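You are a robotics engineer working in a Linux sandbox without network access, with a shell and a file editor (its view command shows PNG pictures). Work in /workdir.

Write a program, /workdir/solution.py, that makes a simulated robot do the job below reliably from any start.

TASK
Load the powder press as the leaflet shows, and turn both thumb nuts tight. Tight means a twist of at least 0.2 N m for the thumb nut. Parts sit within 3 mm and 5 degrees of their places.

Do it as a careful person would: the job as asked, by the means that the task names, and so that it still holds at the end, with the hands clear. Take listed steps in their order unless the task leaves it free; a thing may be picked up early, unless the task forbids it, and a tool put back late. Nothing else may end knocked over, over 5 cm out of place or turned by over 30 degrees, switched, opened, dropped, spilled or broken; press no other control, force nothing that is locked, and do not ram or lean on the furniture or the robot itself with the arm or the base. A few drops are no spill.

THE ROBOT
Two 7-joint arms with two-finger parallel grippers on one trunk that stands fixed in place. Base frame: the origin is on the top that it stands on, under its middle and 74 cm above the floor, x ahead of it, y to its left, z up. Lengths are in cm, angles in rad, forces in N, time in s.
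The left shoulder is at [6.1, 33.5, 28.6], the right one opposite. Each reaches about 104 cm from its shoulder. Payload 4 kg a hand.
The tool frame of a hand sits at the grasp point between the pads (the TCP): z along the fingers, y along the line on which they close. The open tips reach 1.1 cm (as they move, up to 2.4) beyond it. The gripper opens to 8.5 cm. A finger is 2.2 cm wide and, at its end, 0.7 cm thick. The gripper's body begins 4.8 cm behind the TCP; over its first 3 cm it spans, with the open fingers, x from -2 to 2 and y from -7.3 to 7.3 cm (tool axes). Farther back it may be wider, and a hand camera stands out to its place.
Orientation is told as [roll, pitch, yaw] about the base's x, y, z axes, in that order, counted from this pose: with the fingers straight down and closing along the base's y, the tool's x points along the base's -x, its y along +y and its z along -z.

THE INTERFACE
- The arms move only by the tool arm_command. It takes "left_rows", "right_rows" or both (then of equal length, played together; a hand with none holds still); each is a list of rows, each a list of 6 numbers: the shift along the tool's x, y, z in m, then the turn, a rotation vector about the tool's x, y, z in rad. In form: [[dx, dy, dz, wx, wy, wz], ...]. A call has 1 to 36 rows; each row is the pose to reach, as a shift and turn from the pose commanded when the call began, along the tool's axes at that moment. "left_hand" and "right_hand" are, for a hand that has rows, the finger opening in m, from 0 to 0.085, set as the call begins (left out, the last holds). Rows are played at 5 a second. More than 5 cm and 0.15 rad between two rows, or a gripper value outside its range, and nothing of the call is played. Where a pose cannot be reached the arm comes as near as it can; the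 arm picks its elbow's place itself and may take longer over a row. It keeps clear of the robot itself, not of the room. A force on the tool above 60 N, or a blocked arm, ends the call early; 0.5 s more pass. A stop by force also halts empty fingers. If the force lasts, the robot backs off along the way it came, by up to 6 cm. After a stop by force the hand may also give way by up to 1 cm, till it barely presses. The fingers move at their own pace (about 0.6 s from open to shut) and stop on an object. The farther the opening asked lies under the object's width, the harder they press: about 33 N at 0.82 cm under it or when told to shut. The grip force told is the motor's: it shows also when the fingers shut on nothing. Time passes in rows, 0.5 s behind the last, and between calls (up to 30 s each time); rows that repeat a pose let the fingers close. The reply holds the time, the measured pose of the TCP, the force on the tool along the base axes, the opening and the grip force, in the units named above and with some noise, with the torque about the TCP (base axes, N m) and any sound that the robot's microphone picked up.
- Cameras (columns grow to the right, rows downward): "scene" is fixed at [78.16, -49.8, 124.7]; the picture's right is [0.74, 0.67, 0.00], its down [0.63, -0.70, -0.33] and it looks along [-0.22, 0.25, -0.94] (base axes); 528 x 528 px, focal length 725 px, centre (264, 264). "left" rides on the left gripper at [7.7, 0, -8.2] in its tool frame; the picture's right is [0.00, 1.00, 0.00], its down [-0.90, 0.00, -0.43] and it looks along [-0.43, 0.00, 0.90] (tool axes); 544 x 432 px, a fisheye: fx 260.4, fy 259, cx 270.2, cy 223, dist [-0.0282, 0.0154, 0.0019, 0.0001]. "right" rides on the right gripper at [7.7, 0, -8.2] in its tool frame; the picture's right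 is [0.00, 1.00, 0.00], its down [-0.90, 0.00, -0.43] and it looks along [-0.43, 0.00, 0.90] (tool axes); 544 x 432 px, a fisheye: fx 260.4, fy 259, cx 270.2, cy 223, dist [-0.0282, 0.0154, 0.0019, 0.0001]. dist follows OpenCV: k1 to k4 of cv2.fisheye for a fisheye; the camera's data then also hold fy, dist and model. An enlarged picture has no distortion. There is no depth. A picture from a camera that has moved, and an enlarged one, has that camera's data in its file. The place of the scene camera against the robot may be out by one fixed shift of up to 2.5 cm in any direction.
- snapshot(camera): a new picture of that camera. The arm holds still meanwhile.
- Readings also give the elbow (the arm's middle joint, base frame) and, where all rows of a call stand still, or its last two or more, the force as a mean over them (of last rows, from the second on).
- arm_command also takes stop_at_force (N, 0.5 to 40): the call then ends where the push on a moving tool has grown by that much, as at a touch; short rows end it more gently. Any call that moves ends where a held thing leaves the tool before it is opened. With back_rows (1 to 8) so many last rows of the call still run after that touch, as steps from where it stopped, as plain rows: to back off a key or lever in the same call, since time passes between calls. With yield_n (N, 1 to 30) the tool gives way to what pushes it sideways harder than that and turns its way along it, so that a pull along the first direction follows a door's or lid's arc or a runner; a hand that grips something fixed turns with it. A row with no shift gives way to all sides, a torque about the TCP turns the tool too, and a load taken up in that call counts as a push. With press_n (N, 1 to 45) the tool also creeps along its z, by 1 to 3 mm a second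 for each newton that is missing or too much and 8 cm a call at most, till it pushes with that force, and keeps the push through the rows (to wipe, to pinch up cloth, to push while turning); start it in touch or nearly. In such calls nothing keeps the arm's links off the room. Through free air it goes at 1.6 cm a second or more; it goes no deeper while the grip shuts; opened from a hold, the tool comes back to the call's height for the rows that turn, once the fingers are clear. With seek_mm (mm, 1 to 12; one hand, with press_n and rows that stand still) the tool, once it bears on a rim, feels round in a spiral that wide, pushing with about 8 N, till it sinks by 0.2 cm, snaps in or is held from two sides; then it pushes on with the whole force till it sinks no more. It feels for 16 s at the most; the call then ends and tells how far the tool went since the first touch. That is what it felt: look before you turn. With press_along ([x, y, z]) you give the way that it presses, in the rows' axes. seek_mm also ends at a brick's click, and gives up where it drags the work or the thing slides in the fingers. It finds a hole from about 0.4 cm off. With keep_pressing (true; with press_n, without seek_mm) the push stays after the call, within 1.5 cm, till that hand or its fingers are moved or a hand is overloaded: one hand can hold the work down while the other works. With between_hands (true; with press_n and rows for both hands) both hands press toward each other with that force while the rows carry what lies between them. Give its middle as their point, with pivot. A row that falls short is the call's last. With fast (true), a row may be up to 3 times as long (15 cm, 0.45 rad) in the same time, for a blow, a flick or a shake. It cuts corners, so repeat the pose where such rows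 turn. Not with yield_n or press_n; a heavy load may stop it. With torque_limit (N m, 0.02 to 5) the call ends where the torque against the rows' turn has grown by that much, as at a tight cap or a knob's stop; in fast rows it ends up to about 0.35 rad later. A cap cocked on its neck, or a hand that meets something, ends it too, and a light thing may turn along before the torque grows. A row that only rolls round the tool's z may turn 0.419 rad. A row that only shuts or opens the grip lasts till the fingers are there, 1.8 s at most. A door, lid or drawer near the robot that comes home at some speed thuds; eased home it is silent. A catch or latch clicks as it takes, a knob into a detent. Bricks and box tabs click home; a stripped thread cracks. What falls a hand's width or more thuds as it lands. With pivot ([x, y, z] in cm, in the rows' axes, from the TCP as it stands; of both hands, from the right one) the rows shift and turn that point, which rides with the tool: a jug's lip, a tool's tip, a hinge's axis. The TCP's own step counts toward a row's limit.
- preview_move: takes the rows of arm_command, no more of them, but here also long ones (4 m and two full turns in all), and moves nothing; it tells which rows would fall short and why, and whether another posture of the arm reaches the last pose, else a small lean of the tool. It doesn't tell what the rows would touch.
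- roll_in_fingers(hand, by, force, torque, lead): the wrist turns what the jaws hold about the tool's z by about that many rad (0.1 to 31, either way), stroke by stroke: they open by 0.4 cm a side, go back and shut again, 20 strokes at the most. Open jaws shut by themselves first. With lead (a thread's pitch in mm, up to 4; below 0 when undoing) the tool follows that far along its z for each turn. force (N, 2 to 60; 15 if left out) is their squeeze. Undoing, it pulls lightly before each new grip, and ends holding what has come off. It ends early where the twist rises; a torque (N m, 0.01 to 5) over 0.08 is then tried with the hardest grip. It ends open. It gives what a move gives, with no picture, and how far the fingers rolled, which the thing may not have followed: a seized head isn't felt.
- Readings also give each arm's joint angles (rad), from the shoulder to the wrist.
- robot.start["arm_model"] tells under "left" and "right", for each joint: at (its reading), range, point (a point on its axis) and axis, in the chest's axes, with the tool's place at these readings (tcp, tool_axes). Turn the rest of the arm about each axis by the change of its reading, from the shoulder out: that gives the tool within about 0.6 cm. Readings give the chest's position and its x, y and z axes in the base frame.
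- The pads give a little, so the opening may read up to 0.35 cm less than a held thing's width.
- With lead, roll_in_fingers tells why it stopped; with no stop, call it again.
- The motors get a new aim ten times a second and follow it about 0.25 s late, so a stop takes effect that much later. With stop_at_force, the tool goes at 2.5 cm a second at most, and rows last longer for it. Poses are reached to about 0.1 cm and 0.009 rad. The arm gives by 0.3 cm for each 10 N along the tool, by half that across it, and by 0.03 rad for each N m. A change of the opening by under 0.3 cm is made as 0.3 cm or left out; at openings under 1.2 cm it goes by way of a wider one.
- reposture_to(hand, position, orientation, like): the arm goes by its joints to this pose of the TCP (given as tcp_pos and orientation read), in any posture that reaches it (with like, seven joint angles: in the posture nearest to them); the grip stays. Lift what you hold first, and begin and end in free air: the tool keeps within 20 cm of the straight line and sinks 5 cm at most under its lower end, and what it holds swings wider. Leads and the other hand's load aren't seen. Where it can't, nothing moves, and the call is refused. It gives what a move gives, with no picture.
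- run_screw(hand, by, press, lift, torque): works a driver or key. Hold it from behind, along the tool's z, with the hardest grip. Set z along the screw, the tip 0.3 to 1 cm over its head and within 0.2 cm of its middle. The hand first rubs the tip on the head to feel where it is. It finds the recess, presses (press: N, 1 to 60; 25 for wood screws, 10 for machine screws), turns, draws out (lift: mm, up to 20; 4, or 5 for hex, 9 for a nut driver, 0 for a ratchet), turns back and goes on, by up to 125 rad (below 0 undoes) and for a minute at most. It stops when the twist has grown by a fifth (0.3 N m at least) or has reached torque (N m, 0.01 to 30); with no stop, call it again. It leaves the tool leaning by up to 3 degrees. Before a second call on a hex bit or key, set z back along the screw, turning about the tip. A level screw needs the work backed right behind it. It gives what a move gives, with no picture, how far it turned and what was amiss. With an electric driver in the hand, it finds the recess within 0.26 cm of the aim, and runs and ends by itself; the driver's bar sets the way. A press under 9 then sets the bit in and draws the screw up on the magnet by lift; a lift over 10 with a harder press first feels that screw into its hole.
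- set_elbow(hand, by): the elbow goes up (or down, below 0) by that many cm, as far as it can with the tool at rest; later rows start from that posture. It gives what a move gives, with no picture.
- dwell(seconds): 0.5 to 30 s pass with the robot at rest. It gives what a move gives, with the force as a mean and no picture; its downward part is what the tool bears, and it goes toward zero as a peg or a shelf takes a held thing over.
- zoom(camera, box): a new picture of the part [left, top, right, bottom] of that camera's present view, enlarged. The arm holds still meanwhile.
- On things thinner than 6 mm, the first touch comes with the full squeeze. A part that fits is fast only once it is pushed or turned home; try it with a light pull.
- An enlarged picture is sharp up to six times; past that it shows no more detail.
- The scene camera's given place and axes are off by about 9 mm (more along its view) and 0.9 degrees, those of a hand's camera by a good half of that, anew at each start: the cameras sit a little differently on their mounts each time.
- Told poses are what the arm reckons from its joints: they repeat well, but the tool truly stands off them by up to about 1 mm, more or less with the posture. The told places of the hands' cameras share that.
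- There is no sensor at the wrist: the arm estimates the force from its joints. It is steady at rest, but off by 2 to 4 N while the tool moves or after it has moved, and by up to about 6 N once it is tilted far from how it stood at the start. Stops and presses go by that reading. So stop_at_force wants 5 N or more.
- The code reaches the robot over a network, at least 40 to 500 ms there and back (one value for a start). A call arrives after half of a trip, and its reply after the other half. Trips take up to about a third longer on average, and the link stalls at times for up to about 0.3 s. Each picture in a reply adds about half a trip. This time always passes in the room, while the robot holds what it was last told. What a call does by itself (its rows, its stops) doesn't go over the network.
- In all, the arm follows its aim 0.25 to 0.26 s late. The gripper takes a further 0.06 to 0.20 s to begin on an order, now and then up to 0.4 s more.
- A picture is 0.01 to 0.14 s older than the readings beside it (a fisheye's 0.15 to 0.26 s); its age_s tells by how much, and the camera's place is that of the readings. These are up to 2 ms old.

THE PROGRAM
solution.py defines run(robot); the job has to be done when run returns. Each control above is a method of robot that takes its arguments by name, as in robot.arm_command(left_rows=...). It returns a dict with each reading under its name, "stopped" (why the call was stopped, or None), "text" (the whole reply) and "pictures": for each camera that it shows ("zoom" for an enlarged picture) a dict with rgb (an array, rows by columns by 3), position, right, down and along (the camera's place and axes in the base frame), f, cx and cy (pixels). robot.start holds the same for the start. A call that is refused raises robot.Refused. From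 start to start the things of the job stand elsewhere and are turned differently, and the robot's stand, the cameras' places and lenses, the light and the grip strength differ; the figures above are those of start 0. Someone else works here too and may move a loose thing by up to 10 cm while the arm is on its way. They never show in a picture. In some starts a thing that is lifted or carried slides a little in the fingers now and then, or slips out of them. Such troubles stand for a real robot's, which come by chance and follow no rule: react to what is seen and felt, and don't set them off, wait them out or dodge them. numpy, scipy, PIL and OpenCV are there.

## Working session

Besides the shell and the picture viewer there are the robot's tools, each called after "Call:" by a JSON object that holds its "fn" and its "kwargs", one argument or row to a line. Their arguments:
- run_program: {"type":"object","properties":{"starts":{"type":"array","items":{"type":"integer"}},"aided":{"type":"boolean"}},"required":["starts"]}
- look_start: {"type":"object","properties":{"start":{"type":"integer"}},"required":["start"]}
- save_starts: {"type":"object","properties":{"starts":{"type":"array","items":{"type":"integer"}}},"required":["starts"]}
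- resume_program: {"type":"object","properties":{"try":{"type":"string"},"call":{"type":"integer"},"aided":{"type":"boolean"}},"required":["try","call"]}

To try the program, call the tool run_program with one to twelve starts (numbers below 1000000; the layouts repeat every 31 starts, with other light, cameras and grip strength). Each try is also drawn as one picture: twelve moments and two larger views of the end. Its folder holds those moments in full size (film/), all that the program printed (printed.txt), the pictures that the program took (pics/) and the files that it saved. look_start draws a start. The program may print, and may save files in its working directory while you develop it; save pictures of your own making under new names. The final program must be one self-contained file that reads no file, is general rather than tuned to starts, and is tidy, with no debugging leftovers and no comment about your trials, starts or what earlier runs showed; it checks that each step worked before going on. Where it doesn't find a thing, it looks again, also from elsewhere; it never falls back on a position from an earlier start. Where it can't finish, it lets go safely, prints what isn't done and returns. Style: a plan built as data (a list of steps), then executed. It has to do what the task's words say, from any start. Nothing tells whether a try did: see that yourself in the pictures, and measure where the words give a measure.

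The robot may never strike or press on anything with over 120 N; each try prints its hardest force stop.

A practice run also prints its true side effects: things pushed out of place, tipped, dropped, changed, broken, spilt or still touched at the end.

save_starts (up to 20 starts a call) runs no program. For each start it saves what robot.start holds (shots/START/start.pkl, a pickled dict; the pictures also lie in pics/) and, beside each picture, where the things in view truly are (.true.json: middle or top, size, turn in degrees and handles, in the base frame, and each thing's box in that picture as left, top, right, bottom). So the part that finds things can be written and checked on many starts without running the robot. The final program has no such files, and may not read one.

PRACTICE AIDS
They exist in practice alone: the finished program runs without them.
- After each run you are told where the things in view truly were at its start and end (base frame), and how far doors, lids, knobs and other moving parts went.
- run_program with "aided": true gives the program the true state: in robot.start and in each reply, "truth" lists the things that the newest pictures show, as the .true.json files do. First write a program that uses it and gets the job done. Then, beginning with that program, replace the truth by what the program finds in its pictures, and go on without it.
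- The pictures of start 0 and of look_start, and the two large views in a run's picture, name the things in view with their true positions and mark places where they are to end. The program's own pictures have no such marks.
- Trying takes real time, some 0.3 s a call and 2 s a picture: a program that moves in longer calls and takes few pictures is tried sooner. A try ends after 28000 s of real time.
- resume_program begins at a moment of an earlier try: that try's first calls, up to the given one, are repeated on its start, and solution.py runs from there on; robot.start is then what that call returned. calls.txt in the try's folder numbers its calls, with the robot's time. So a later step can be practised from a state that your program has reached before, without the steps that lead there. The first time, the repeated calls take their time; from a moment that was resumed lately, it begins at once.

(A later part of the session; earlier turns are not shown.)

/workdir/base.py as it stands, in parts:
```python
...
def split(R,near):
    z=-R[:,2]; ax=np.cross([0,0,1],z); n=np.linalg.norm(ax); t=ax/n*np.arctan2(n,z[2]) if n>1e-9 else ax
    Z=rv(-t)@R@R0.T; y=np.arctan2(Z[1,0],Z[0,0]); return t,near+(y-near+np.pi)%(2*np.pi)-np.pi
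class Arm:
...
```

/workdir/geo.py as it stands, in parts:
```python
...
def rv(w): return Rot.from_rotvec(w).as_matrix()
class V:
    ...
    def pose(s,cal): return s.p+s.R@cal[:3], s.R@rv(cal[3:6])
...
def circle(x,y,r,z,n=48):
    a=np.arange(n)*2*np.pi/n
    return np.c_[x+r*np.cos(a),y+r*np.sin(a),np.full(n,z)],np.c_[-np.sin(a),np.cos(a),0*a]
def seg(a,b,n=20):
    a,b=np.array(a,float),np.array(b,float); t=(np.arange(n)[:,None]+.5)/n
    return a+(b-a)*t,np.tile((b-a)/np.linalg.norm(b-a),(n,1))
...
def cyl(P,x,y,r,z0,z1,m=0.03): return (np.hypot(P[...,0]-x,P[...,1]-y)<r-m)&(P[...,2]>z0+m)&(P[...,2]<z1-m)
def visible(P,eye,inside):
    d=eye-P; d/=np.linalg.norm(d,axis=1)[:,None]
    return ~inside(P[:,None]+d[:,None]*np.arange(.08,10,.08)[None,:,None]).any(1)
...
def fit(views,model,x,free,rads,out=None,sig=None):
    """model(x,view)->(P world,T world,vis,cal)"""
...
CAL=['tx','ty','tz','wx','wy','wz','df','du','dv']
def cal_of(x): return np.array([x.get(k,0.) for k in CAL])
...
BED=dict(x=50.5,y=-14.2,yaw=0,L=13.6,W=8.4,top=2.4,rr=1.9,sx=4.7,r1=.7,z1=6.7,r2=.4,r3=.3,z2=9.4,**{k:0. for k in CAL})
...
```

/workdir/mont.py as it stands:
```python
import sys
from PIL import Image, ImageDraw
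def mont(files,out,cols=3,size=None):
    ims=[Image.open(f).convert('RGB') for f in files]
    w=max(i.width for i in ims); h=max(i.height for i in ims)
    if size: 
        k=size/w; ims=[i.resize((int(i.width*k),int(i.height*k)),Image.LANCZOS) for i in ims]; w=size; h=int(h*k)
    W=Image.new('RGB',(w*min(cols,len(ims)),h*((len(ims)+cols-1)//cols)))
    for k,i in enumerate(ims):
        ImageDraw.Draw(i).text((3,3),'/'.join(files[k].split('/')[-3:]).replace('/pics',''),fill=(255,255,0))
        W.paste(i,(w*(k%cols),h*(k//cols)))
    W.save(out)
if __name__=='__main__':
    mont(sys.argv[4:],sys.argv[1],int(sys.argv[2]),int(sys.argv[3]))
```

View /workdir/pics/m1.png

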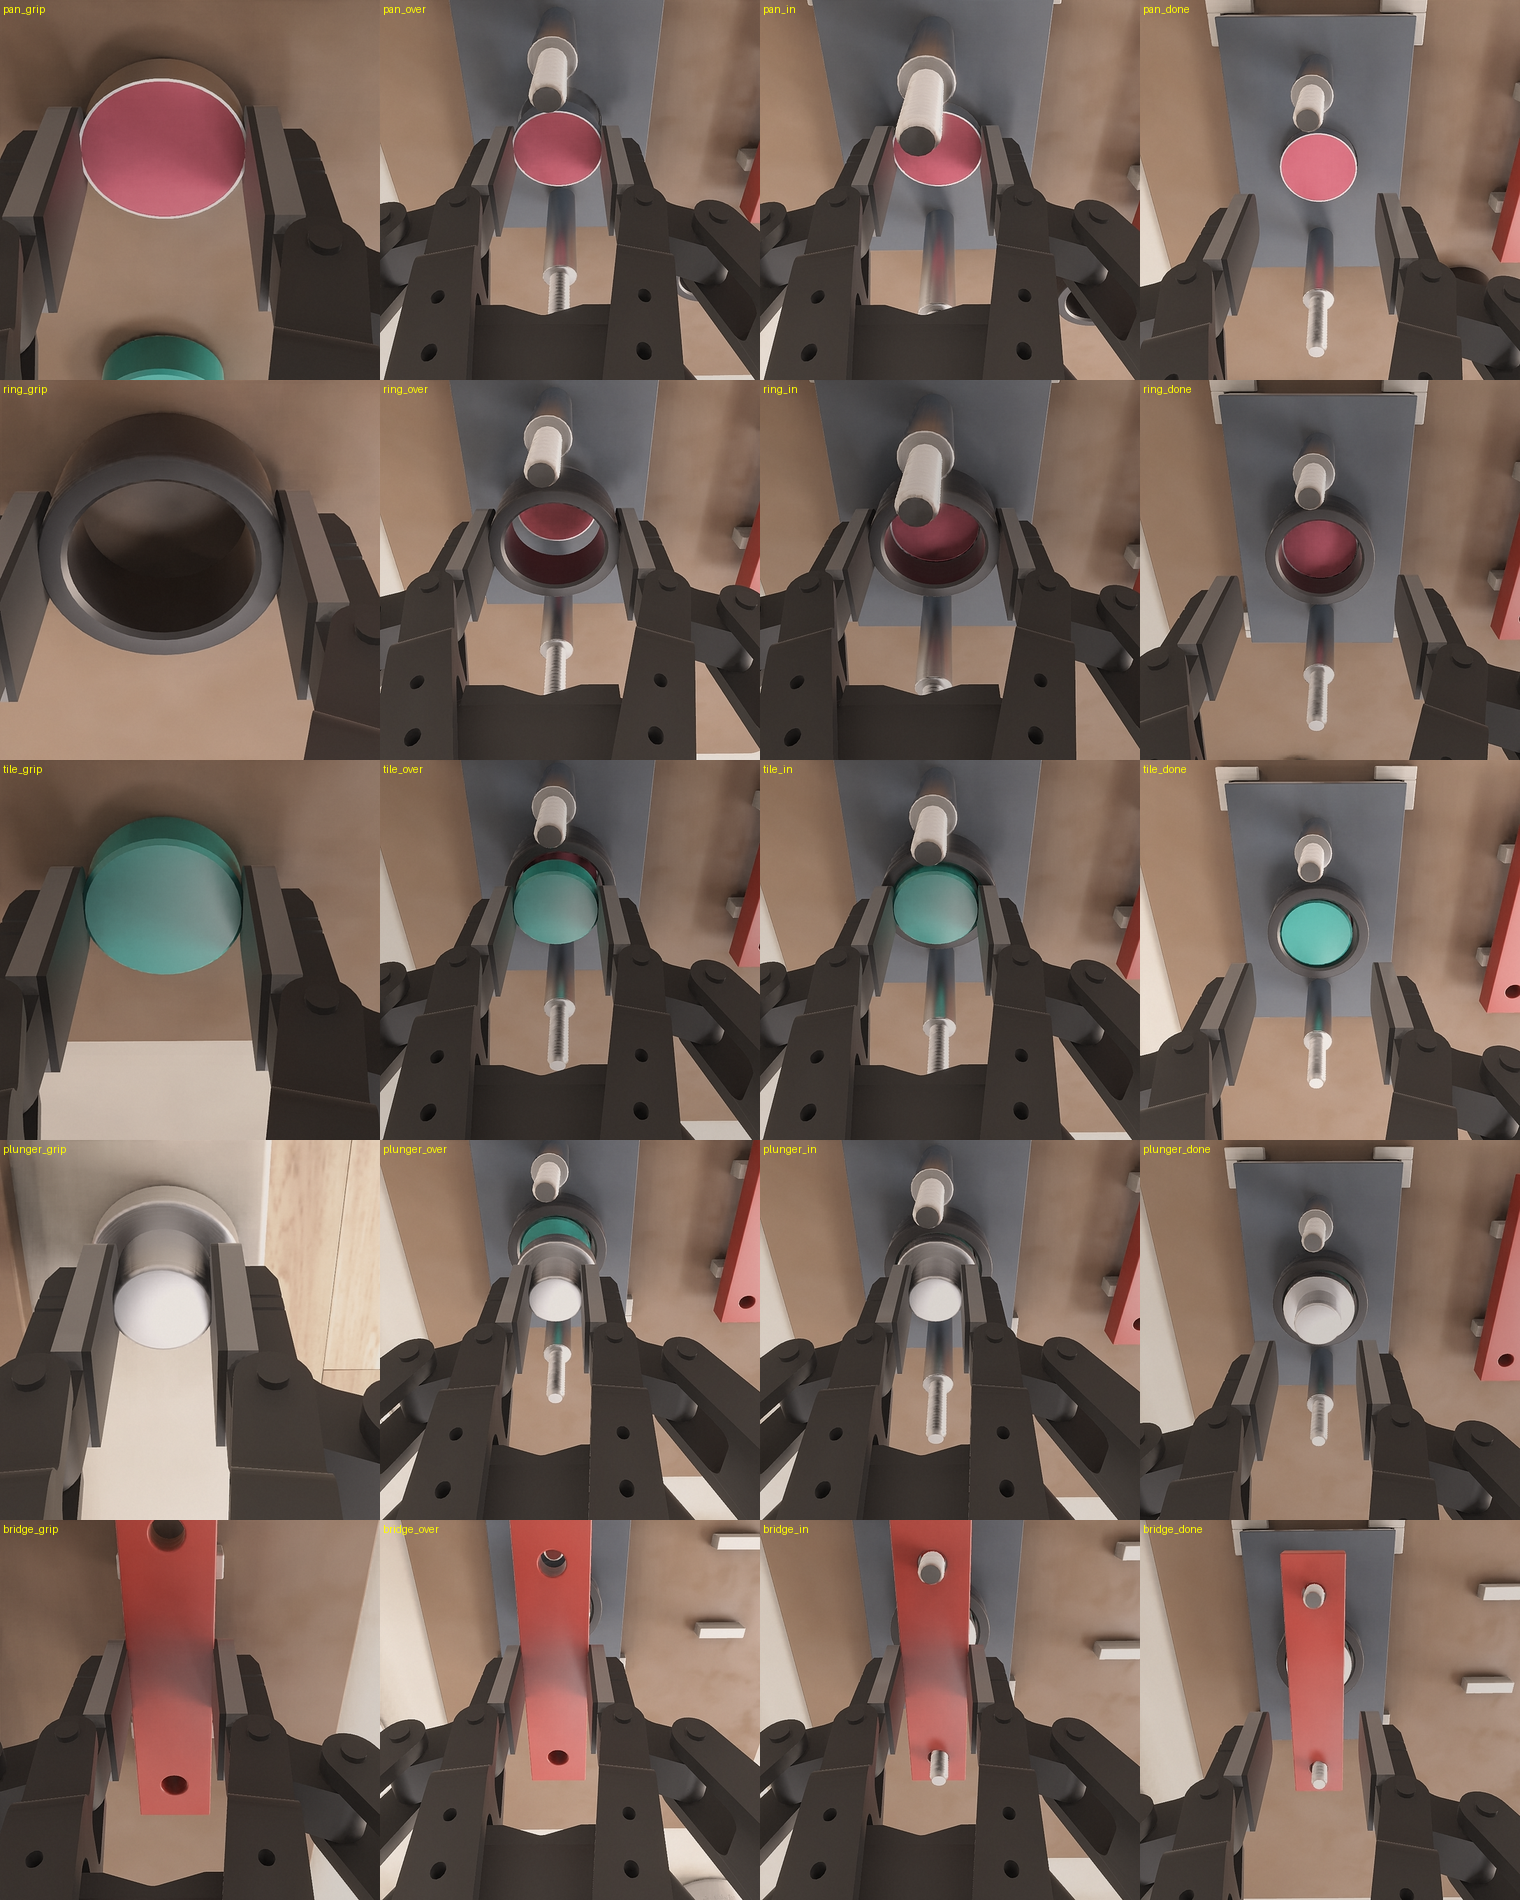

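```bash
cd /workdir; grep -a "rolled" runs/006_start0/printed.txt | sed -n 3p | cut -c1-600; ls -l --time-style=full-iso runs/006_start0/ runs/005_start0 | cut -c30-; python3 - <<'E'
import pickle,numpy as np
from PIL import Image
L=pickle.load(open('runs/006_start0/log.pkl','rb'))
g=lambda t,i: Image.fromarray([d for d in L if d['tag']==t][i]['pictures']['zoom']['rgb']).resize((400,400),Image.LANCZOS)
S=[g('pan',0),g('ring',1),g('tile',0),g('plunger',1),g('nut',0),g('nut_hand',0),g('nut_over',0),g('nut_in',0),g('nut_roll',0),g('nut_roll',2),g('nut_done',0),g('nut_done',1)]
W=Image.new('RGB',(1600,1200))
for k,im in enumerate(S): W.paste(im,(400*(k%4),400*(k//4)))
W.save('pics/m1.png')
E
```

```text
{'stopped': 'the twist at the wrist rose to the torque asked for', 'clock': 356.2, 'tcp_pos': [45.9, -14.3, 11.04], 'orientation': [-0.006, 0.004, 2.836], 'contact_force': [0.4, -2.2, 1.2], 'mean force': [0.16, -2.25, 1.22], 'ft_torque': [0.39, 0.01, 0.09], 'grip_width': 4.49, 'finger_force': 0.0, 'joint angles': [0.574, 0.548, 0.201, 1.827, -0.152, 0.775, -0.599], 'elbow': [24.79, -21.49, 64.43], 'fingers rolled': 6.301, 'strokes': 5}


3780 1970-01-01 00:00:00.000000000 +0000 calls.txt
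4096 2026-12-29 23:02:16.343080675 +0000 film
5484 1970-01-01 00:00:00.000000000 +0000 film.png
5559 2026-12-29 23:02:06.807080327 +0000 log.pkl
4096 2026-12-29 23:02:06.013852883 +0000 pics
6544 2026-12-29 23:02:06.019080298 +0000 printed.txt
5097 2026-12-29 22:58:54.539963816 +0000 solution.py



3968 1970-01-01 00:00:00.000000000 +0000 calls.txt
4096 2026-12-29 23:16:49.231112579 +0000 film
8038 1970-01-01 00:00:00.000000000 +0000 film.png
6075 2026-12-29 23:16:33.759112013 +0000 log.pkl
4096 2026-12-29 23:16:33.076157032 +0000 pics
0070 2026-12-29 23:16:33.079111988 +0000 printed.txt
5653 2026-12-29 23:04:08.869957941 +0000 solution.py
```

View /workdir/pics/m1.png

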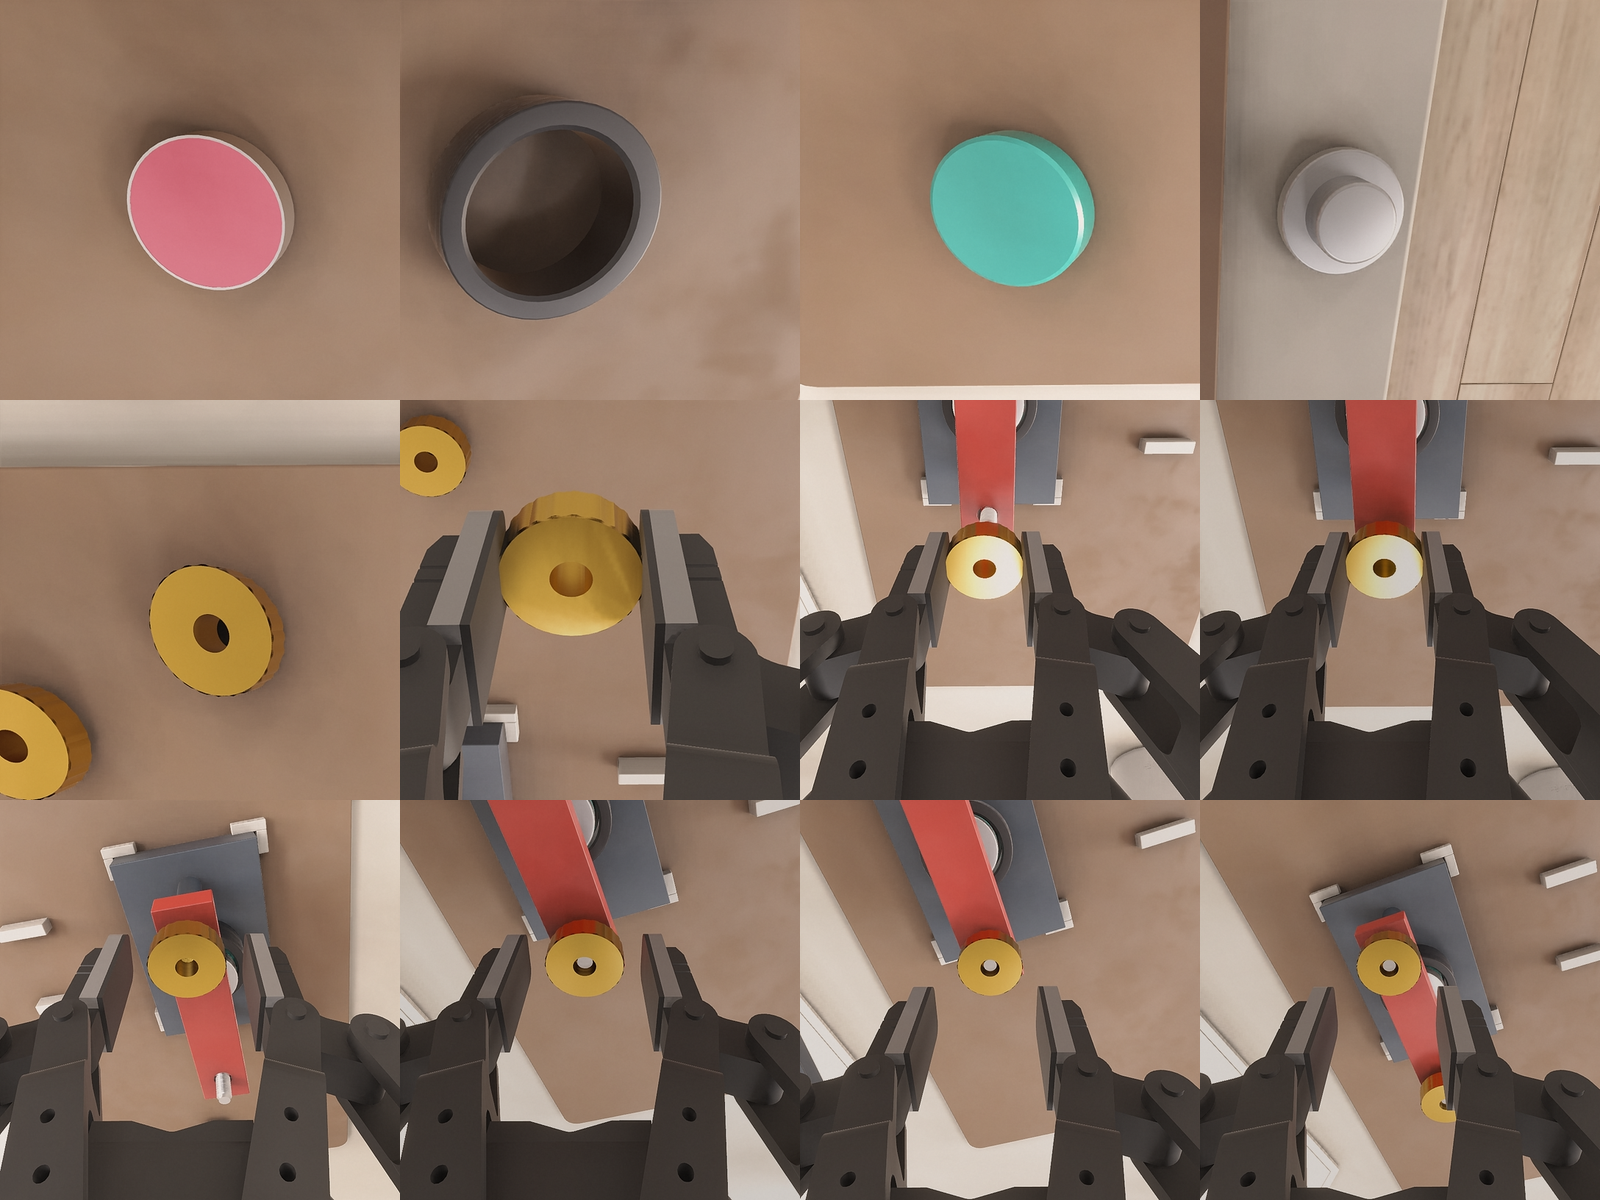

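```bash
cd /workdir; cat > geo2.py <<'E'
from geo import *
L=pickle.load(open('runs/006_start0/log.pkl','rb')); L4=pickle.load(open('runs/004_start0/log.pkl','rb'))
get=lambda t,L=L:[V(d['pictures']['zoom']) for d in L if d['tag']==t]
B=dict(BED,top=2.6,z1=7,sx=4.6,r3=.32,tx=.5,ty=.25,tz=-.1,wx=-.01)
x=fit(get('bed')+get('bed',L4),bed,B,CAL[:6]+['x','y','yaw'],[20,14,10,8,5,3,2])
fit(get('bed')+get('bed',L4),bed,x,CAL[:6]+['x','y','yaw','L','W','rr','sx','r1','z1','r2','r3','z2'],[3,2,2])
fit(get('bed')+get('bed',L4),bed,x,CAL+['x','y','yaw'],[3,2,2])
fit(get('bed'),bed,x,CAL[:6]+['x','y','yaw'],[3,2,2])
fit(get('bed')[:4],bed,x,CAL[:6]+['x','y','yaw'],[3,2,2])
cal=cal_of(x)
def lathe(circles,solid):
    def m(x,v,vis):
        o=np.array([x['x'],x['y'],x['z']]); eye=v.pose(cal)[0]-o
        g=lambda k: x[k] if isinstance(k,str) else k
        E=[circle(0,0,g(r),g(z),64) for r,z in circles]
        P=np.vstack([e[0] for e in E]);T=np.vstack([e[1] for e in E])
        def inside(Q):
            r=np.hypot(Q[...,0],Q[...,1]); m=0
            for ri,ro,z0,z1 in solid: m=m|(cyl(Q,0,0,g(ro),g(z0),g(z1),.02)&(r>g(ri)+.02 if ri else True))
            return m>0
        return P+o,T,visible(P,eye,inside) if vis else None,cal
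    return m
def go(name,m,x,free,k=slice(0,4)):
    print(name); vs=get(name)[k]
    x=fit(vs,m,x,['x','y'],[12,10,8,5]); fit(vs,m,x,['x','y']+free,[6,5,4,3,3,2],(f'pics/g_{name}.png',[0]))
go('pan',lathe([('r','h'),('r2','h'),('r',0)],[(0,'r',0,'h')]),dict(x=36.44,y=-12.6,z=.8,r=1.85,r2=1.77,h=1.),['r','r2','h','z'])
go('ring',lathe([('r','h'),('r2','h'),('r3','h2'),('r',0)],[('r2','r',0,'h')]),dict(x=39.44,y=-23.3,z=.8,r=2.5,r2=2.0,r3=1.9,h=2.,h2=1.9),['r','r2','r3','h2','h','z'])
go('tile',lathe([('r','h1'),('r2','h'),('r','h0')],[(0,'r','h0','h1'),(0,'r2',0,'h')]),dict(x=27.65,y=-12.3,z=.8,r=1.8,r2=1.68,h=1.2,h1=1.08,h0=.12),['r','r2','h','h1','h0'])
go('plunger',lathe([('r','h1'),('r2','h'),('r','h0'),('r2','h1')],[(0,'r','h0','h1'),(0,'r2',0,'h')]),dict(x=51.95,y=-35.7,z=0,r=1.8,r2=1.1,h=2.4,h1=.8,h0=.1),['r','r2','h','h1','h0'])
go('nut',lathe([('r','h'),('r2','h'),('r3',0)],[('r2','r',0,'h')]),dict(x=74.75,y=-22.7,z=.8,r=1.47,r2=.43,r3=1.5,h=1.5),['r','r2','r3','h'])
def br(x,v,vis):
    R=rv([0,0,x['yaw']]);o=np.array([x['x'],x['y'],0]);a,b,z=x['L']/2,x['W']/2,x['top']
    E=[seg([-a,-b,z],[a,-b,z],30),seg([-a,b,z],[a,b,z],30),seg([-a,-b,z],[-a,b,z]),seg([a,-b,z],[a,b,z]),circle(x['sx'],0,x['rr'],z),circle(-x['sx'],0,x['rr'],z)]
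    P=np.vstack([e[0] for e in E]);T=np.vstack([e[1] for e in E]); return P@R.T+o,T@R.T,np.ones(len(P),bool),cal
go('bridge',br,dict(x=50.44,y=-25.7,yaw=0,L=12.4,W=2.6,top=3.,sx=4.6,rr=.48),['yaw','L','W','top','sx','rr'])
from mont import mont
mont([f'pics/g_{n}.png' for n in 'pan ring tile plunger nut bridge'.split()],'pics/m1.png',3,600)
E
python3 geo2.py | grep -v '^n '
```

```text
tx=0.5472 ty=0.3626 tz=-0.4793 wx=-0.0082 wy=0.0031 wz=0.0050 x=50.4384 y=-14.2072 yaw=0.0020
tx=0.5458 ty=0.3518 tz=-0.4997 wx=-0.0086 wy=0.0033 wz=0.0047 x=50.4390 y=-14.2066 yaw=0.0023 L=13.6077 W=8.4093 rr=1.9126 sx=4.6088 r1=0.6950 z1=6.9816 r2=0.4041 r3=0.3206 z2=9.4024
tx=0.5516 ty=0.3709 tz=-0.4255 wx=-0.0088 wy=0.0035 wz=0.0048 df=-0.0029 du=0.3153 dv=0.5215 x=50.4387 y=-14.2073 yaw=0.0020
tx=0.5122 ty=0.3757 tz=-0.5093 wx=-0.0067 wy=0.0042 wz=0.0048 x=50.4534 y=-14.2079 yaw=0.0036
tx=0.5896 ty=0.4601 tz=-0.4970 wx=-0.0036 wy=0.0011 wz=0.0046 x=50.4512 y=-14.1958 yaw=0.0028
pan
x=36.4278 y=-12.5495
x=36.4424 y=-12.5615 r=1.8471 r2=1.8461 h=0.8897 z=0.9772
ring
x=39.4442 y=-23.2746
x=39.4569 y=-23.2755 r=2.4770 r2=2.0130 r3=1.8994 h2=1.9048 h=2.0057 z=0.8388
tile
x=27.6323 y=-12.2436
x=27.6403 y=-12.2535 r=1.8007 r2=1.6980 h=1.2379 h1=1.1339 h0=0.1413
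plunger
x=51.9076 y=-35.6841
x=51.9197 y=-35.6863 r=1.7816 r2=1.0818 h=2.4154 h1=0.8701 h0=0.1105
nut
x=74.7410 y=-22.6851
x=74.7306 y=-22.6840 r=1.4594 r2=0.4330 r3=1.4169 h=1.5328
bridge
x=50.4325 y=-25.6934
x=50.4404 y=-25.6905 yaw=0.0028 L=12.3327 W=2.5513 top=3.0422 sx=4.5922 rr=0.4736
```

View /workdir/pics/m1.png

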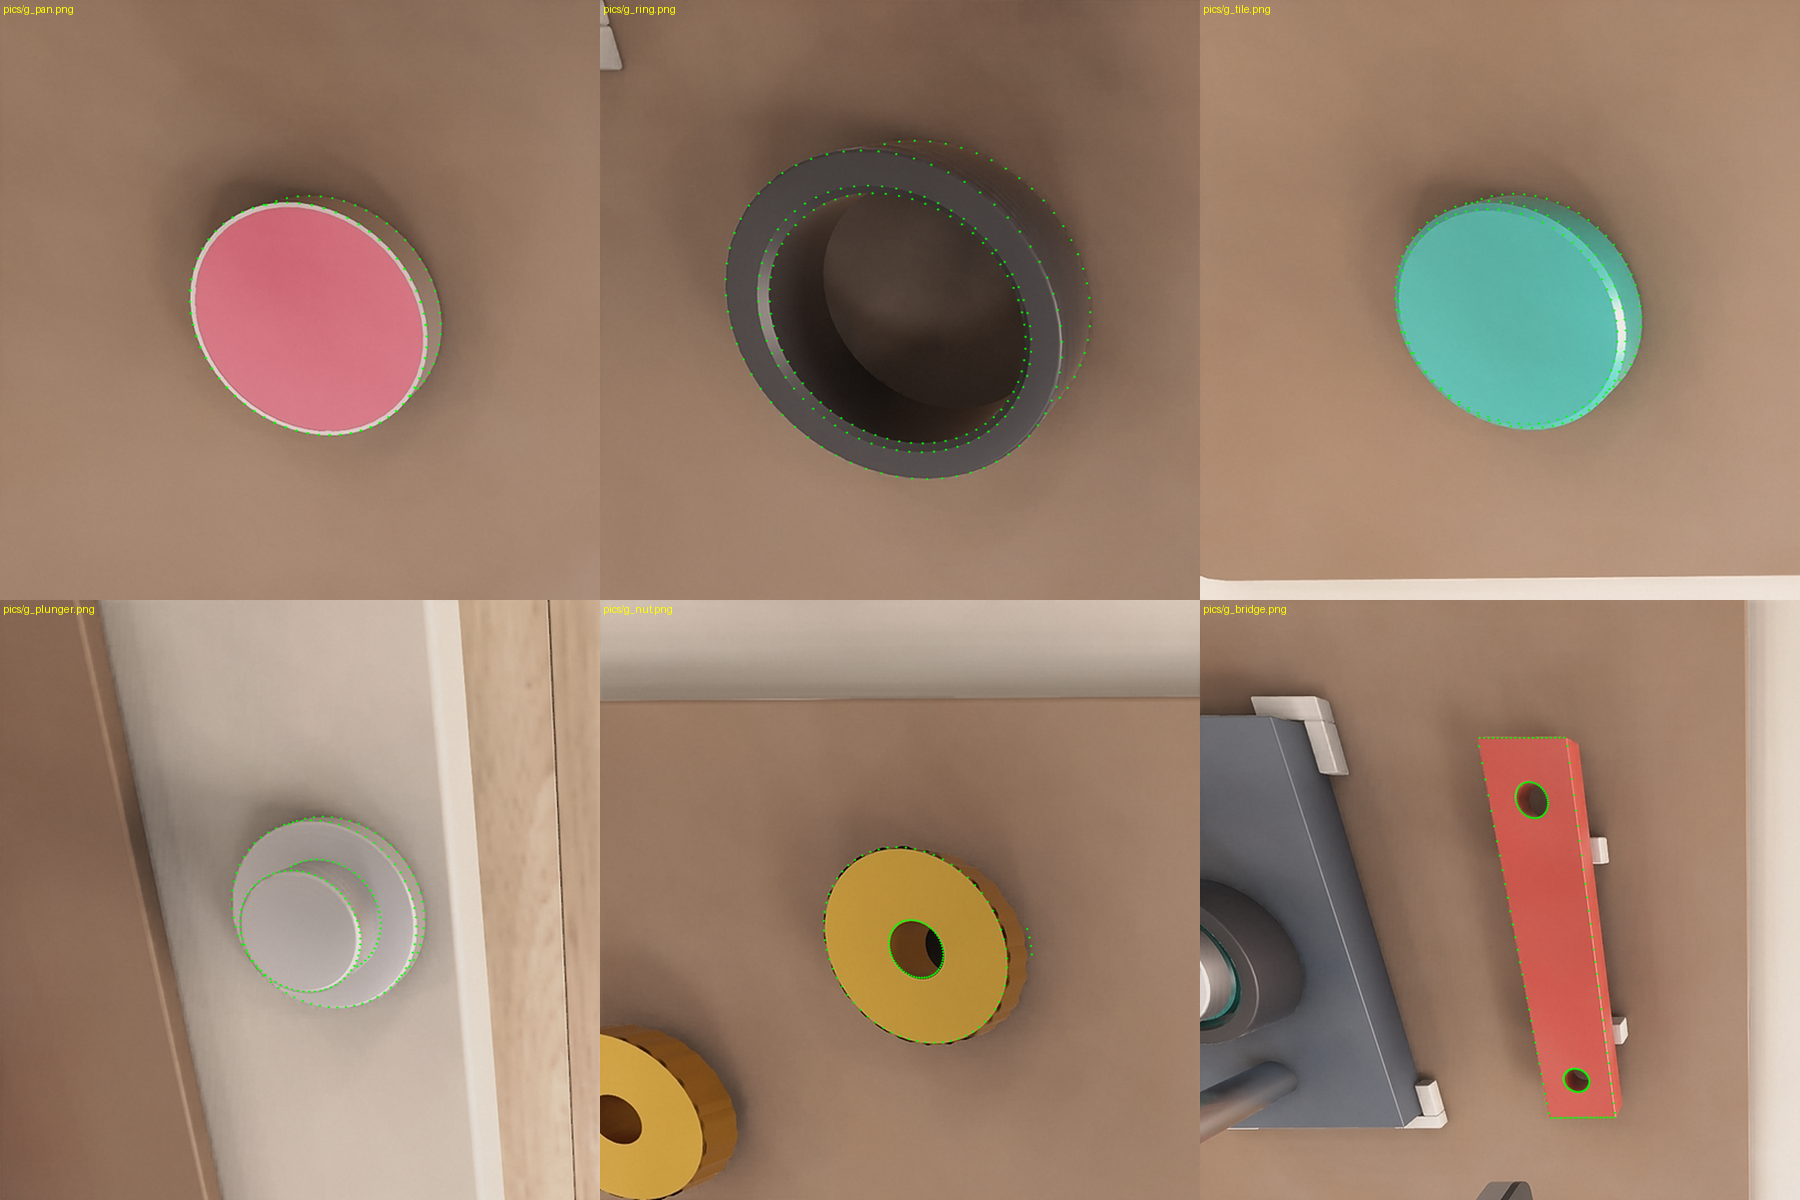

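```bash
cd /workdir; tail -9 runs/006_start0/calls.txt; cat > e4.py <<'E'
def run(robot):
    A=Arm(robot,'right')
    def nut():
        o=robot.snapshot(camera='right'); return [(t['centre'],t['yaw']) for t in o['truth'] if 'nut' in t['name'] or 'bed' in t['name']]
    def st(tag):
        o=robot.dwell(seconds=0.6); print(tag,'yaw',o['right_orientation'][2],'tz',o['right_ft_torque'],'F',o['right_mean force'],o['right_grip_width'],o['right_finger_force'],nut())
    st('open')
    A.go(A.p,hand=0,hold=4); st('shut')
    for k in range(10):
        robot.arm_command(right_rows=[[0,0,0,0,0,.02]]*2); st(k)
    for k in range(4):
        robot.arm_command(right_rows=[[0,0,0,0,0,.05]]*2); st(k)
    o=robot.arm_command(right_rows=[[0]*6]*4,right_hand=.04); st('open')
    for tq in (.3,.45,.6,.9):
        o=robot.roll_in_fingers(hand='right',by=2,force=20,torque=tq,lead=1.25); print(tq,o['stopped'],o['text'][-330:].replace('\n','; ')); st('after')
E
cat base.py e4.py > solution.py
```

```text
186 444.1 s zoom
187 515.7 s roll_in_fingers
188 515.7 s zoom
189 564.3 s roll_in_fingers
190 564.3 s zoom
191 565.9 s arm_command
192 567.1 s arm_command
193 567.1 s zoom
194 568.3 s arm_command
```

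Call:
{"fn": "resume_program", "kwargs": {
  "try": "runs/006_start0",
  "call": 191,
  "aided": true
}}

```text
start 0: the program ran to its end; ended at 684 s after 62 calls; force stops 0; side effects: none; picture: runs/007_start0/film.png
truly, at the start (base frame, cm): blush powder pan middle [36.5, -12.6, 1.3], turned -87.0 degrees; guide ring middle [39.5, -23.3, 1.8], turned 8.0 degrees; pressing tile middle [27.7, -12.3, 1.4], turned -18.0 degrees; plunger middle [52.0, -35.7, 1.2], turned -30.0 degrees; press bridge middle [50.5, -25.7, 2.4], turned 0.0 degrees; thumb nut middle [74.8, -22.7, 1.6], turned 73.0 degrees; thumb nut middle [72.1, -16.8, 1.6], turned 118.0 degrees; press leaflet middle [50.0, 13.1, 13.3], turned 7.0 degrees; press bed middle [50.5, -14.2, 5.1], turned 0.0 degrees; brown work board middle [50.5, -18.2, 0.9], turned 0.0 degrees
truly, at the end (base frame, cm): blush powder pan middle [50.5, -14.3, 2.8], turned -87.0 degrees; guide ring middle [50.4, -14.3, 3.6], turned 8.0 degrees; pressing tile middle [50.5, -14.2, 3.9], turned -20.0 degrees; plunger middle [50.6, -14.2, 5.7], turned -31.0 degrees; press bridge middle [50.4, -14.2, 7.6], turned -1.0 degrees; thumb nut middle [45.9, -14.2, 8.9], turned 60.0 degrees; thumb nut middle [55.1, -14.2, 8.9], turned 99.0 degrees; press bed middle [50.5, -14.2, 5.1], turned 0.0 degrees; brown work board middle [50.5, -18.2, 0.9], turned 0.0 degrees; press leaflet middle [50.0, 13.1, 13.3], turned 7.0 degrees
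 tz [0.13, -0.01, 0.2] F [1.01, -1.32, -0.7] 3.0 32.3 [([45.9, -14.2, 8.9], 61.0), ([55.1, -14.2, 8.9], 101.0), ([50.5, -14.2, 5.1], 0.0)]
3 yaw 2.405 tz [-0.05, -0.09, 0.05] F [0.38, 0.37, -0.65] 2.96 32.4 [([45.9, -14.2, 8.9], 61.0), ([55.1, -14.2, 8.9], 101.0), ([50.5, -14.2, 5.1], 0.0)]
open yaw 2.405 tz [-0.03, -0.1, -0.03] F [0.29, 0.53, -1.01] 3.98 0.0 [([45.9, -14.2, 8.9], 61.0), ([55.1, -14.2, 8.9], 101.0), ([50.5, -14.2, 5.1], 0.0)]
0.3 the twist at the wrist rose to the torque asked for h: 4.45; right_finger_force: 0.0; right_joint angles: [0.51, 0.702, 0.234, 1.517, -0.173, 0.935, -1.077]; right_elbow: [30.1, -20.2, 60.59]; chest position: [0.0, -0.01, 28.58]; chest axes: [[1.0, 0.0, 0.0], [0.0, 1.0, 0.0], [0.0, 0.0, 1.0]]; fingers rolled: 0.035; strokes: 2; stopped: the twist at the wrist rose to the torque asked for
after yaw 2.292 tz [0.08, 0.13, 0.05] F [0.89, -0.85, 0.28] 4.45 0.2 [([45.9, -14.2, 8.9], 61.0), ([55.1, -14.2, 8.9], 101.0), ([50.5, -14.2, 5.1], 0.0)]
0.45 None -0.11]; right_ft_torque: [-0.09, 0.02, 0.09]; right_grip_width: 4.41; right_finger_force: 0.0; right_joint angles: [0.805, 0.796, 0.764, 1.527, -0.593, 1.058, -2.805]; right_elbow: [27.61, -11.59, 57.7]; chest position: [0.0, -0.01, 28.58]; chest axes: [[1.0, 0.0, 0.0], [0.0, 1.0, 0.0], [0.0, 0.0, 1.0]]; fingers rolled: 2.007; strokes: 3
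after yaw 0.234 tz [-0.1, 0.02, 0.1] F [1.49, -0.2, -0.2] 4.41 0.1 [([45.9, -14.2, 8.9], 61.0), ([55.1, -14.2, 8.9], 100.0), ([50.5, -14.2, 5.1], 0.0)]
0.6 None 9, -0.57]; right_ft_torque: [0.09, 0.03, 0.08]; right_grip_width: 4.49; right_finger_force: 0.1; right_joint angles: [0.789, 0.789, 0.737, 1.52, -0.569, 1.052, -2.71]; right_elbow: [27.78, -12.09, 57.9]; chest position: [0.0, -0.01, 28.58]; chest axes: [[1.0, 0.0, 0.0], [0.0, 1.0, 0.0], [0.0, 0.0, 1.0]]; fingers rolled: 2.007; strokes: 2
after yaw 0.347 tz [0.12, 0.03, 0.08] F [1.14, -0.8, -0.55] 4.49 0.0 [([45.9, -14.2, 8.9], 61.0), ([55.1, -14.2, 8.9], 99.0), ([50.5, -14.2, 5.1], 0.0)]
0.9 None 2, -1.28]; right_ft_torque: [0.07, 0.09, 0.22]; right_grip_width: 4.45; right_finger_force: 0.0; right_joint angles: [0.773, 0.785, 0.709, 1.513, -0.545, 1.051, -2.62]; right_elbow: [27.99, -12.5, 58.1]; chest position: [0.0, -0.01, 28.58]; chest axes: [[1.0, 0.0, 0.0], [0.0, 1.0, 0.0], [0.0, 0.0, 1.0]]; fingers rolled: 2.007; strokes: 2
after yaw 0.459 tz [0.1, 0.09, 0.21] F [0.4, 0.03, -1.28] 4.45 0.1 [([45.9, -14.2, 8.9], 60.0), ([55.1, -14.2, 8.9], 99.0), ([50.5, -14.2, 5.1], 0.0)]
```

```bash
cd /workdir; head -17 runs/007_start0/printed.txt | cut -c1-170;  grep -a "rolled" runs/006_start0/printed.txt | sed -n 1p | cut -c1-100
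```

```text
open yaw 2.803 tz [0.16, 0.02, 0.09] F [0.13, -0.8, 0.44] 3.74 0.2 [([45.9, -14.3, 8.9], 61.0), ([55.1, -14.2, 8.9], 104.0), ([50.5, -14.2, 5.1], 0.0)]
shut yaw 2.805 tz [0.14, 0.04, 0.13] F [0.1, -0.82, 0.74] 2.96 32.8 [([45.9, -14.3, 8.9], 61.0), ([55.1, -14.2, 8.9], 104.0), ([50.5, -14.2, 5.1], 0.0)]
0 yaw 2.789 tz [0.24, -0.07, 0.39] F [-0.13, -1.15, 0.87] 2.92 32.8 [([45.9, -14.3, 8.9], 61.0), ([55.1, -14.2, 8.9], 103.0), ([50.5, -14.2, 5.1], 0.0)]
1 yaw 2.77 tz [0.14, -0.12, 0.41] F [-0.06, -1.54, 0.4] 2.96 33.4 [([45.9, -14.2, 8.9], 61.0), ([55.1, -14.2, 8.9], 103.0), ([50.5, -14.2, 5.1], 0.0)]
2 yaw 2.751 tz [0.1, -0.13, 0.31] F [-0.54, -1.21, 0.22] 2.96 32.4 [([45.9, -14.2, 8.9], 61.0), ([55.1, -14.2, 8.9], 103.0), ([50.5, -14.2, 5.1], 0.0)]
3 yaw 2.731 tz [0.12, -0.17, 0.29] F [-0.01, -1.03, 0.83] 2.96 32.9 [([45.9, -14.2, 8.9], 61.0), ([55.1, -14.2, 8.9], 103.0), ([50.5, -14.2, 5.1], 0.0)]
4 yaw 2.713 tz [0.12, -0.02, 0.27] F [0.32, -1.26, 0.8] 2.96 33.2 [([45.9, -14.2, 8.9], 61.0), ([55.1, -14.2, 8.9], 102.0), ([50.5, -14.2, 5.1], 0.0)]
5 yaw 2.691 tz [0.16, -0.07, 0.32] F [0.5, -1.42, 0.47] 2.96 32.4 [([45.9, -14.2, 8.9], 61.0), ([55.1, -14.2, 8.9], 102.0), ([50.5, -14.2, 5.1], 0.0)]
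6 yaw 2.672 tz [0.13, 0.16, 0.22] F [0.78, -1.27, 0.51] 2.96 32.1 [([45.9, -14.2, 8.9], 61.0), ([55.1, -14.2, 8.9], 102.0), ([50.5, -14.2, 5.1], 0.0)]
7 yaw 2.648 tz [0.13, 0.1, 0.24] F [0.91, -1.43, -0.06] 3.0 33.2 [([45.9, -14.2, 8.9], 61.0), ([55.1, -14.2, 8.9], 101.0), ([50.5, -14.2, 5.1], 0.0)]
8 yaw 2.628 tz [0.14, -0.01, 0.13] F [0.51, -1.28, 0.11] 3.0 32.8 [([45.9, -14.2, 8.9], 61.0), ([55.1, -14.2, 8.9], 101.0), ([50.5, -14.2, 5.1], 0.0)]
9 yaw 2.609 tz [0.21, -0.15, 0.27] F [0.15, -1.2, 0.29] 3.0 32.5 [([45.9, -14.2, 8.9], 61.0), ([55.1, -14.2, 8.9], 101.0), ([50.5, -14.2, 5.1], 0.0)]
0 yaw 2.557 tz [0.22, 0.21, 0.11] F [0.74, -1.89, -0.87] 3.0 32.7 [([45.9, -14.2, 8.9], 61.0), ([55.1, -14.2, 8.9], 101.0), ([50.5, -14.2, 5.1], 0.0)]
1 yaw 2.508 tz [0.14, -0.03, 0.23] F [-0.24, -1.18, -0.34] 3.0 32.5 [([45.9, -14.2, 8.9], 61.0), ([55.1, -14.2, 8.9], 101.0), ([50.5, -14.2, 5.1], 0.0)]
2 yaw 2.455 tz [0.13, -0.01, 0.2] F [1.01, -1.32, -0.7] 3.0 32.3 [([45.9, -14.2, 8.9], 61.0), ([55.1, -14.2, 8.9], 101.0), ([50.5, -14.2, 5.1], 0.0)]
3 yaw 2.405 tz [-0.05, -0.09, 0.05] F [0.38, 0.37, -0.65] 2.96 32.4 [([45.9, -14.2, 8.9], 61.0), ([55.1, -14.2, 8.9], 101.0), ([50.5, -14.2, 5.1], 0.0)]
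open yaw 2.405 tz [-0.03, -0.1, -0.03] F [0.29, 0.53, -1.01] 3.98 0.0 [([45.9, -14.2, 8.9], 61.0), ([55.1, -14.2, 8.9], 101.0), ([50.5, -14.2, 5.1], 0.0)]
{'stopped': None, 'clock': 236.1, 'tcp_pos': [45.83, -14.3, 11.46], 'orientation': [0.014, -0.002, -
```

```bash
cd /workdir; cat > e4.py <<'E'
def run(robot):
    A=Arm(robot,'right')
    def nut():
        o=robot.snapshot(camera='right'); return [(t['yaw']) for t in o['truth'] if ('nut' in t['name'] and t['centre'][0]>50) or 'bridge' in t['name']]
    def turn(a,n=1,**kw):
        o=robot.arm_command(right_rows=[[0,0,0,0,0,a*(k+1)/n] for k in range(n)],**kw); return o
    def sweep(tag):
        r=[]
        for a in [.02]*8+[-.02]*3:
            o=turn(a); r.append((o['right_orientation'][2],o['right_ft_torque'][2]))
        print(tag,r,nut())
    for k in range(2):
        turn(-.1);turn(.1); sweep('open'); turn(-.1)
    turn(-.1);turn(.1); robot.arm_command(right_rows=[[0]*6]*4,right_hand=0); sweep('shut')
    for rep in range(2):
        robot.arm_command(right_rows=[[0]*6]*4,right_hand=0)
        o=turn(-.8,8); print('undo',o['right_ft_torque'],nut())
        for tq in ((.1,.15,.2,.25,.3,.35,.4) if rep==0 else (.2,.3)):
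            o=robot.roll_in_fingers(hand='right',by=1.5,force=(20,60)[rep],torque=tq,lead=1.25); print(tq,o['stopped'],o['fingers rolled'],o['strokes'],o['right_orientation'],nut())
        robot.arm_command(right_rows=[[0]*6]*4,right_hand=0.04)
        turn(-1.4,10)
    robot.arm_command(right_rows=[[0]*6]*4,right_hand=0)
    o=turn(-.6,8); print('undo',o['right_ft_torque'],nut())
    for tq in (.1,.15,.2,.25,.3,.35,.4):
        o=turn(.7,28,torque_limit=tq); print('limit',tq,o['stopped'],o['right_orientation'][2],o['right_ft_torque'],nut())
        if tq<.4:
            robot.arm_command(right_rows=[[0]*6]*4,right_hand=0.04); turn(-.4,4); turn(.05); robot.arm_command(right_rows=[[0]*6]*4,right_hand=0)
E
cat base.py e4.py > solution.py
```

```text
(no output)
```

Call:
{"fn": "resume_program", "kwargs": {
  "try": "runs/006_start0",
  "call": 191,
  "aided": true
}}

```text
start 0: the program ran to its end; ended at 778 s after 114 calls; force stops 0; side effects: press nut2 is still touched; picture: runs/008_start0/film.png
truly, at the start (base frame, cm): blush powder pan middle [36.5, -12.6, 1.3], turned -87.0 degrees; guide ring middle [39.5, -23.3, 1.8], turned 8.0 degrees; pressing tile middle [27.7, -12.3, 1.4], turned -18.0 degrees; plunger middle [52.0, -35.7, 1.2], turned -30.0 degrees; press bridge middle [50.5, -25.7, 2.4], turned 0.0 degrees; thumb nut middle [74.8, -22.7, 1.6], turned 73.0 degrees; thumb nut middle [72.1, -16.8, 1.6], turned 118.0 degrees; press leaflet middle [50.0, 13.1, 13.3], turned 7.0 degrees; press bed middle [50.5, -14.2, 5.1], turned 0.0 degrees; brown work board middle [50.5, -18.2, 0.9], turned 0.0 degrees
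truly, at the end (base frame, cm): blush powder pan middle [50.5, -14.3, 2.8], turned -87.0 degrees; guide ring middle [50.4, -14.3, 3.6], turned 9.0 degrees; pressing tile middle [50.5, -14.2, 3.9], turned -20.0 degrees; plunger middle [50.6, -14.2, 5.7], turned -30.0 degrees; press bridge middle [50.5, -14.2, 7.6], turned 0.0 degrees; thumb nut middle [45.9, -14.2, 8.9], turned 61.0 degrees; thumb nut middle [55.1, -14.2, 8.9], turned 105.0 degrees; press bed middle [50.5, -14.2, 5.1], turned 0.0 degrees; brown work board middle [50.5, -18.2, 0.9], turned 0.0 degrees; press leaflet middle [50.0, 13.1, 13.3], turned 7.0 degrees
]
open [(2.784, -0.08), (2.759, -0.08), (2.742, -0.05), (2.724, -0.07), (2.7, -0.01), (2.684, 0.02), (2.66, -0.06), (2.643, -0.1), (2.66, -0.06), (2.683, -0.14), (2.7, -0.03)] [0.0, 104.0]
shut [(2.794, 0.42), (2.773, 0.43), (2.754, 0.5), (2.737, 0.53), (2.717, 0.56), (2.691, 0.47), (2.674, 0.43), (2.653, 0.53), (2.655, -0.02), (2.676, -0.12), (2.7, -0.01)] [0.0, 103.0]
undo [0.04, 0.01, -0.04] [0.0, 141.0]
0.1 the twist at the wrist rose to the torque asked for 0.367 2 [0.002, 0.013, 3.068] [0.0, 116.0]
0.15 the twist at the wrist rose to the torque asked for 0.017 2 [0.002, 0.012, 2.923] [0.0, 109.0]
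0.2 the twist at the wrist rose to the torque asked for 0.0 2 [0.002, 0.012, 2.906] [0.0, 108.0]
0.25 the twist at the wrist rose to the torque asked for 0.035 2 [0.002, 0.012, 2.857] [0.0, 105.0]
0.3 the twist at the wrist rose to the torque asked for 0.035 2 [0.0, 0.012, 2.765] [0.0, 104.0]
0.35 the twist at the wrist rose to the torque asked for 0.017 2 [0.001, 0.01, 2.709] [0.0, 104.0]
0.4 the twist at the wrist rose to the torque asked for 0.367 2 [0.0, 0.012, 2.29] [0.0, 103.0]
undo [0.23, -0.11, -0.01] [0.0, 133.0]
0.2 the twist at the wrist rose to the torque asked for 0.367 2 [0.003, -0.007, -2.231] [0.0, 110.0]
0.3 the twist at the wrist rose to the torque asked for 0.017 2 [0.003, -0.007, -2.243] [0.0, 110.0]
undo [0.17, -0.09, 0.02] [0.0, 144.0]
limit 0.1 stopped in row 4 (right hand): the torque grew by the amount asked; the commanded pose is now the measured one -0.321 [0.1, -0.13, 0.08] [0.0, 140.0]
limit 0.15 stopped in row 15 (right hand): the torque grew by the amount asked; the commanded pose is now the measured one -0.3 [0.37, -0.27, 0.02] [0.0, 121.0]
limit 0.2 stopped in row 12 (right hand): the torque grew by the amount asked; the commanded pose is now the measured one -0.23 [0.16, -0.1, -0.02] [0.0, 109.0]
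limit 0.25 stopped in row 3 (right hand): the torque grew by the amount asked; the commanded pose is now the measured one 0.1 [-0.08, 0.11, -0.1] [0.0, 109.0]
limit 0.3 stopped in row 3 (right hand): the torque grew by the amount asked; the commanded pose is now the measured one 0.436 [-0.05, -0.1, -0.02] [0.0, 108.0]
limit 0.35 stopped in row 3 (right hand): the torque grew by the amount asked; the commanded pose is now the measured one 0.773 [0.05, 0.11, -0.13] [0.0, 107.0]
limit 0.4 stopped in row 17 (right hand): the torque grew by the amount asked; the commanded pose is now the measured one 0.764 [0.1, 0.03, 0.04] [0.0, 105.0]
```

```bash
cd /workdir; head -7 runs/008_start0/printed.txt | cut -c1-270
```

```text
open [(2.78, 0.11), (2.765, 0.04), (2.739, -0.04), (2.723, -0.03), (2.703, 0.06), (2.681, 0.25), (2.663, 0.21), (2.646, 0.13), (2.663, 0.02), (2.681, -0.04), (2.699, -0.1)] [0.0, 104.0]
open [(2.784, -0.08), (2.759, -0.08), (2.742, -0.05), (2.724, -0.07), (2.7, -0.01), (2.684, 0.02), (2.66, -0.06), (2.643, -0.1), (2.66, -0.06), (2.683, -0.14), (2.7, -0.03)] [0.0, 104.0]
shut [(2.794, 0.42), (2.773, 0.43), (2.754, 0.5), (2.737, 0.53), (2.717, 0.56), (2.691, 0.47), (2.674, 0.43), (2.653, 0.53), (2.655, -0.02), (2.676, -0.12), (2.7, -0.01)] [0.0, 103.0]
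undo [0.04, 0.01, -0.04] [0.0, 141.0]
0.1 the twist at the wrist rose to the torque asked for 0.367 2 [0.002, 0.013, 3.068] [0.0, 116.0]
0.15 the twist at the wrist rose to the torque asked for 0.017 2 [0.002, 0.012, 2.923] [0.0, 109.0]
0.2 the twist at the wrist rose to the torque asked for 0.0 2 [0.002, 0.012, 2.906] [0.0, 108.0]
```

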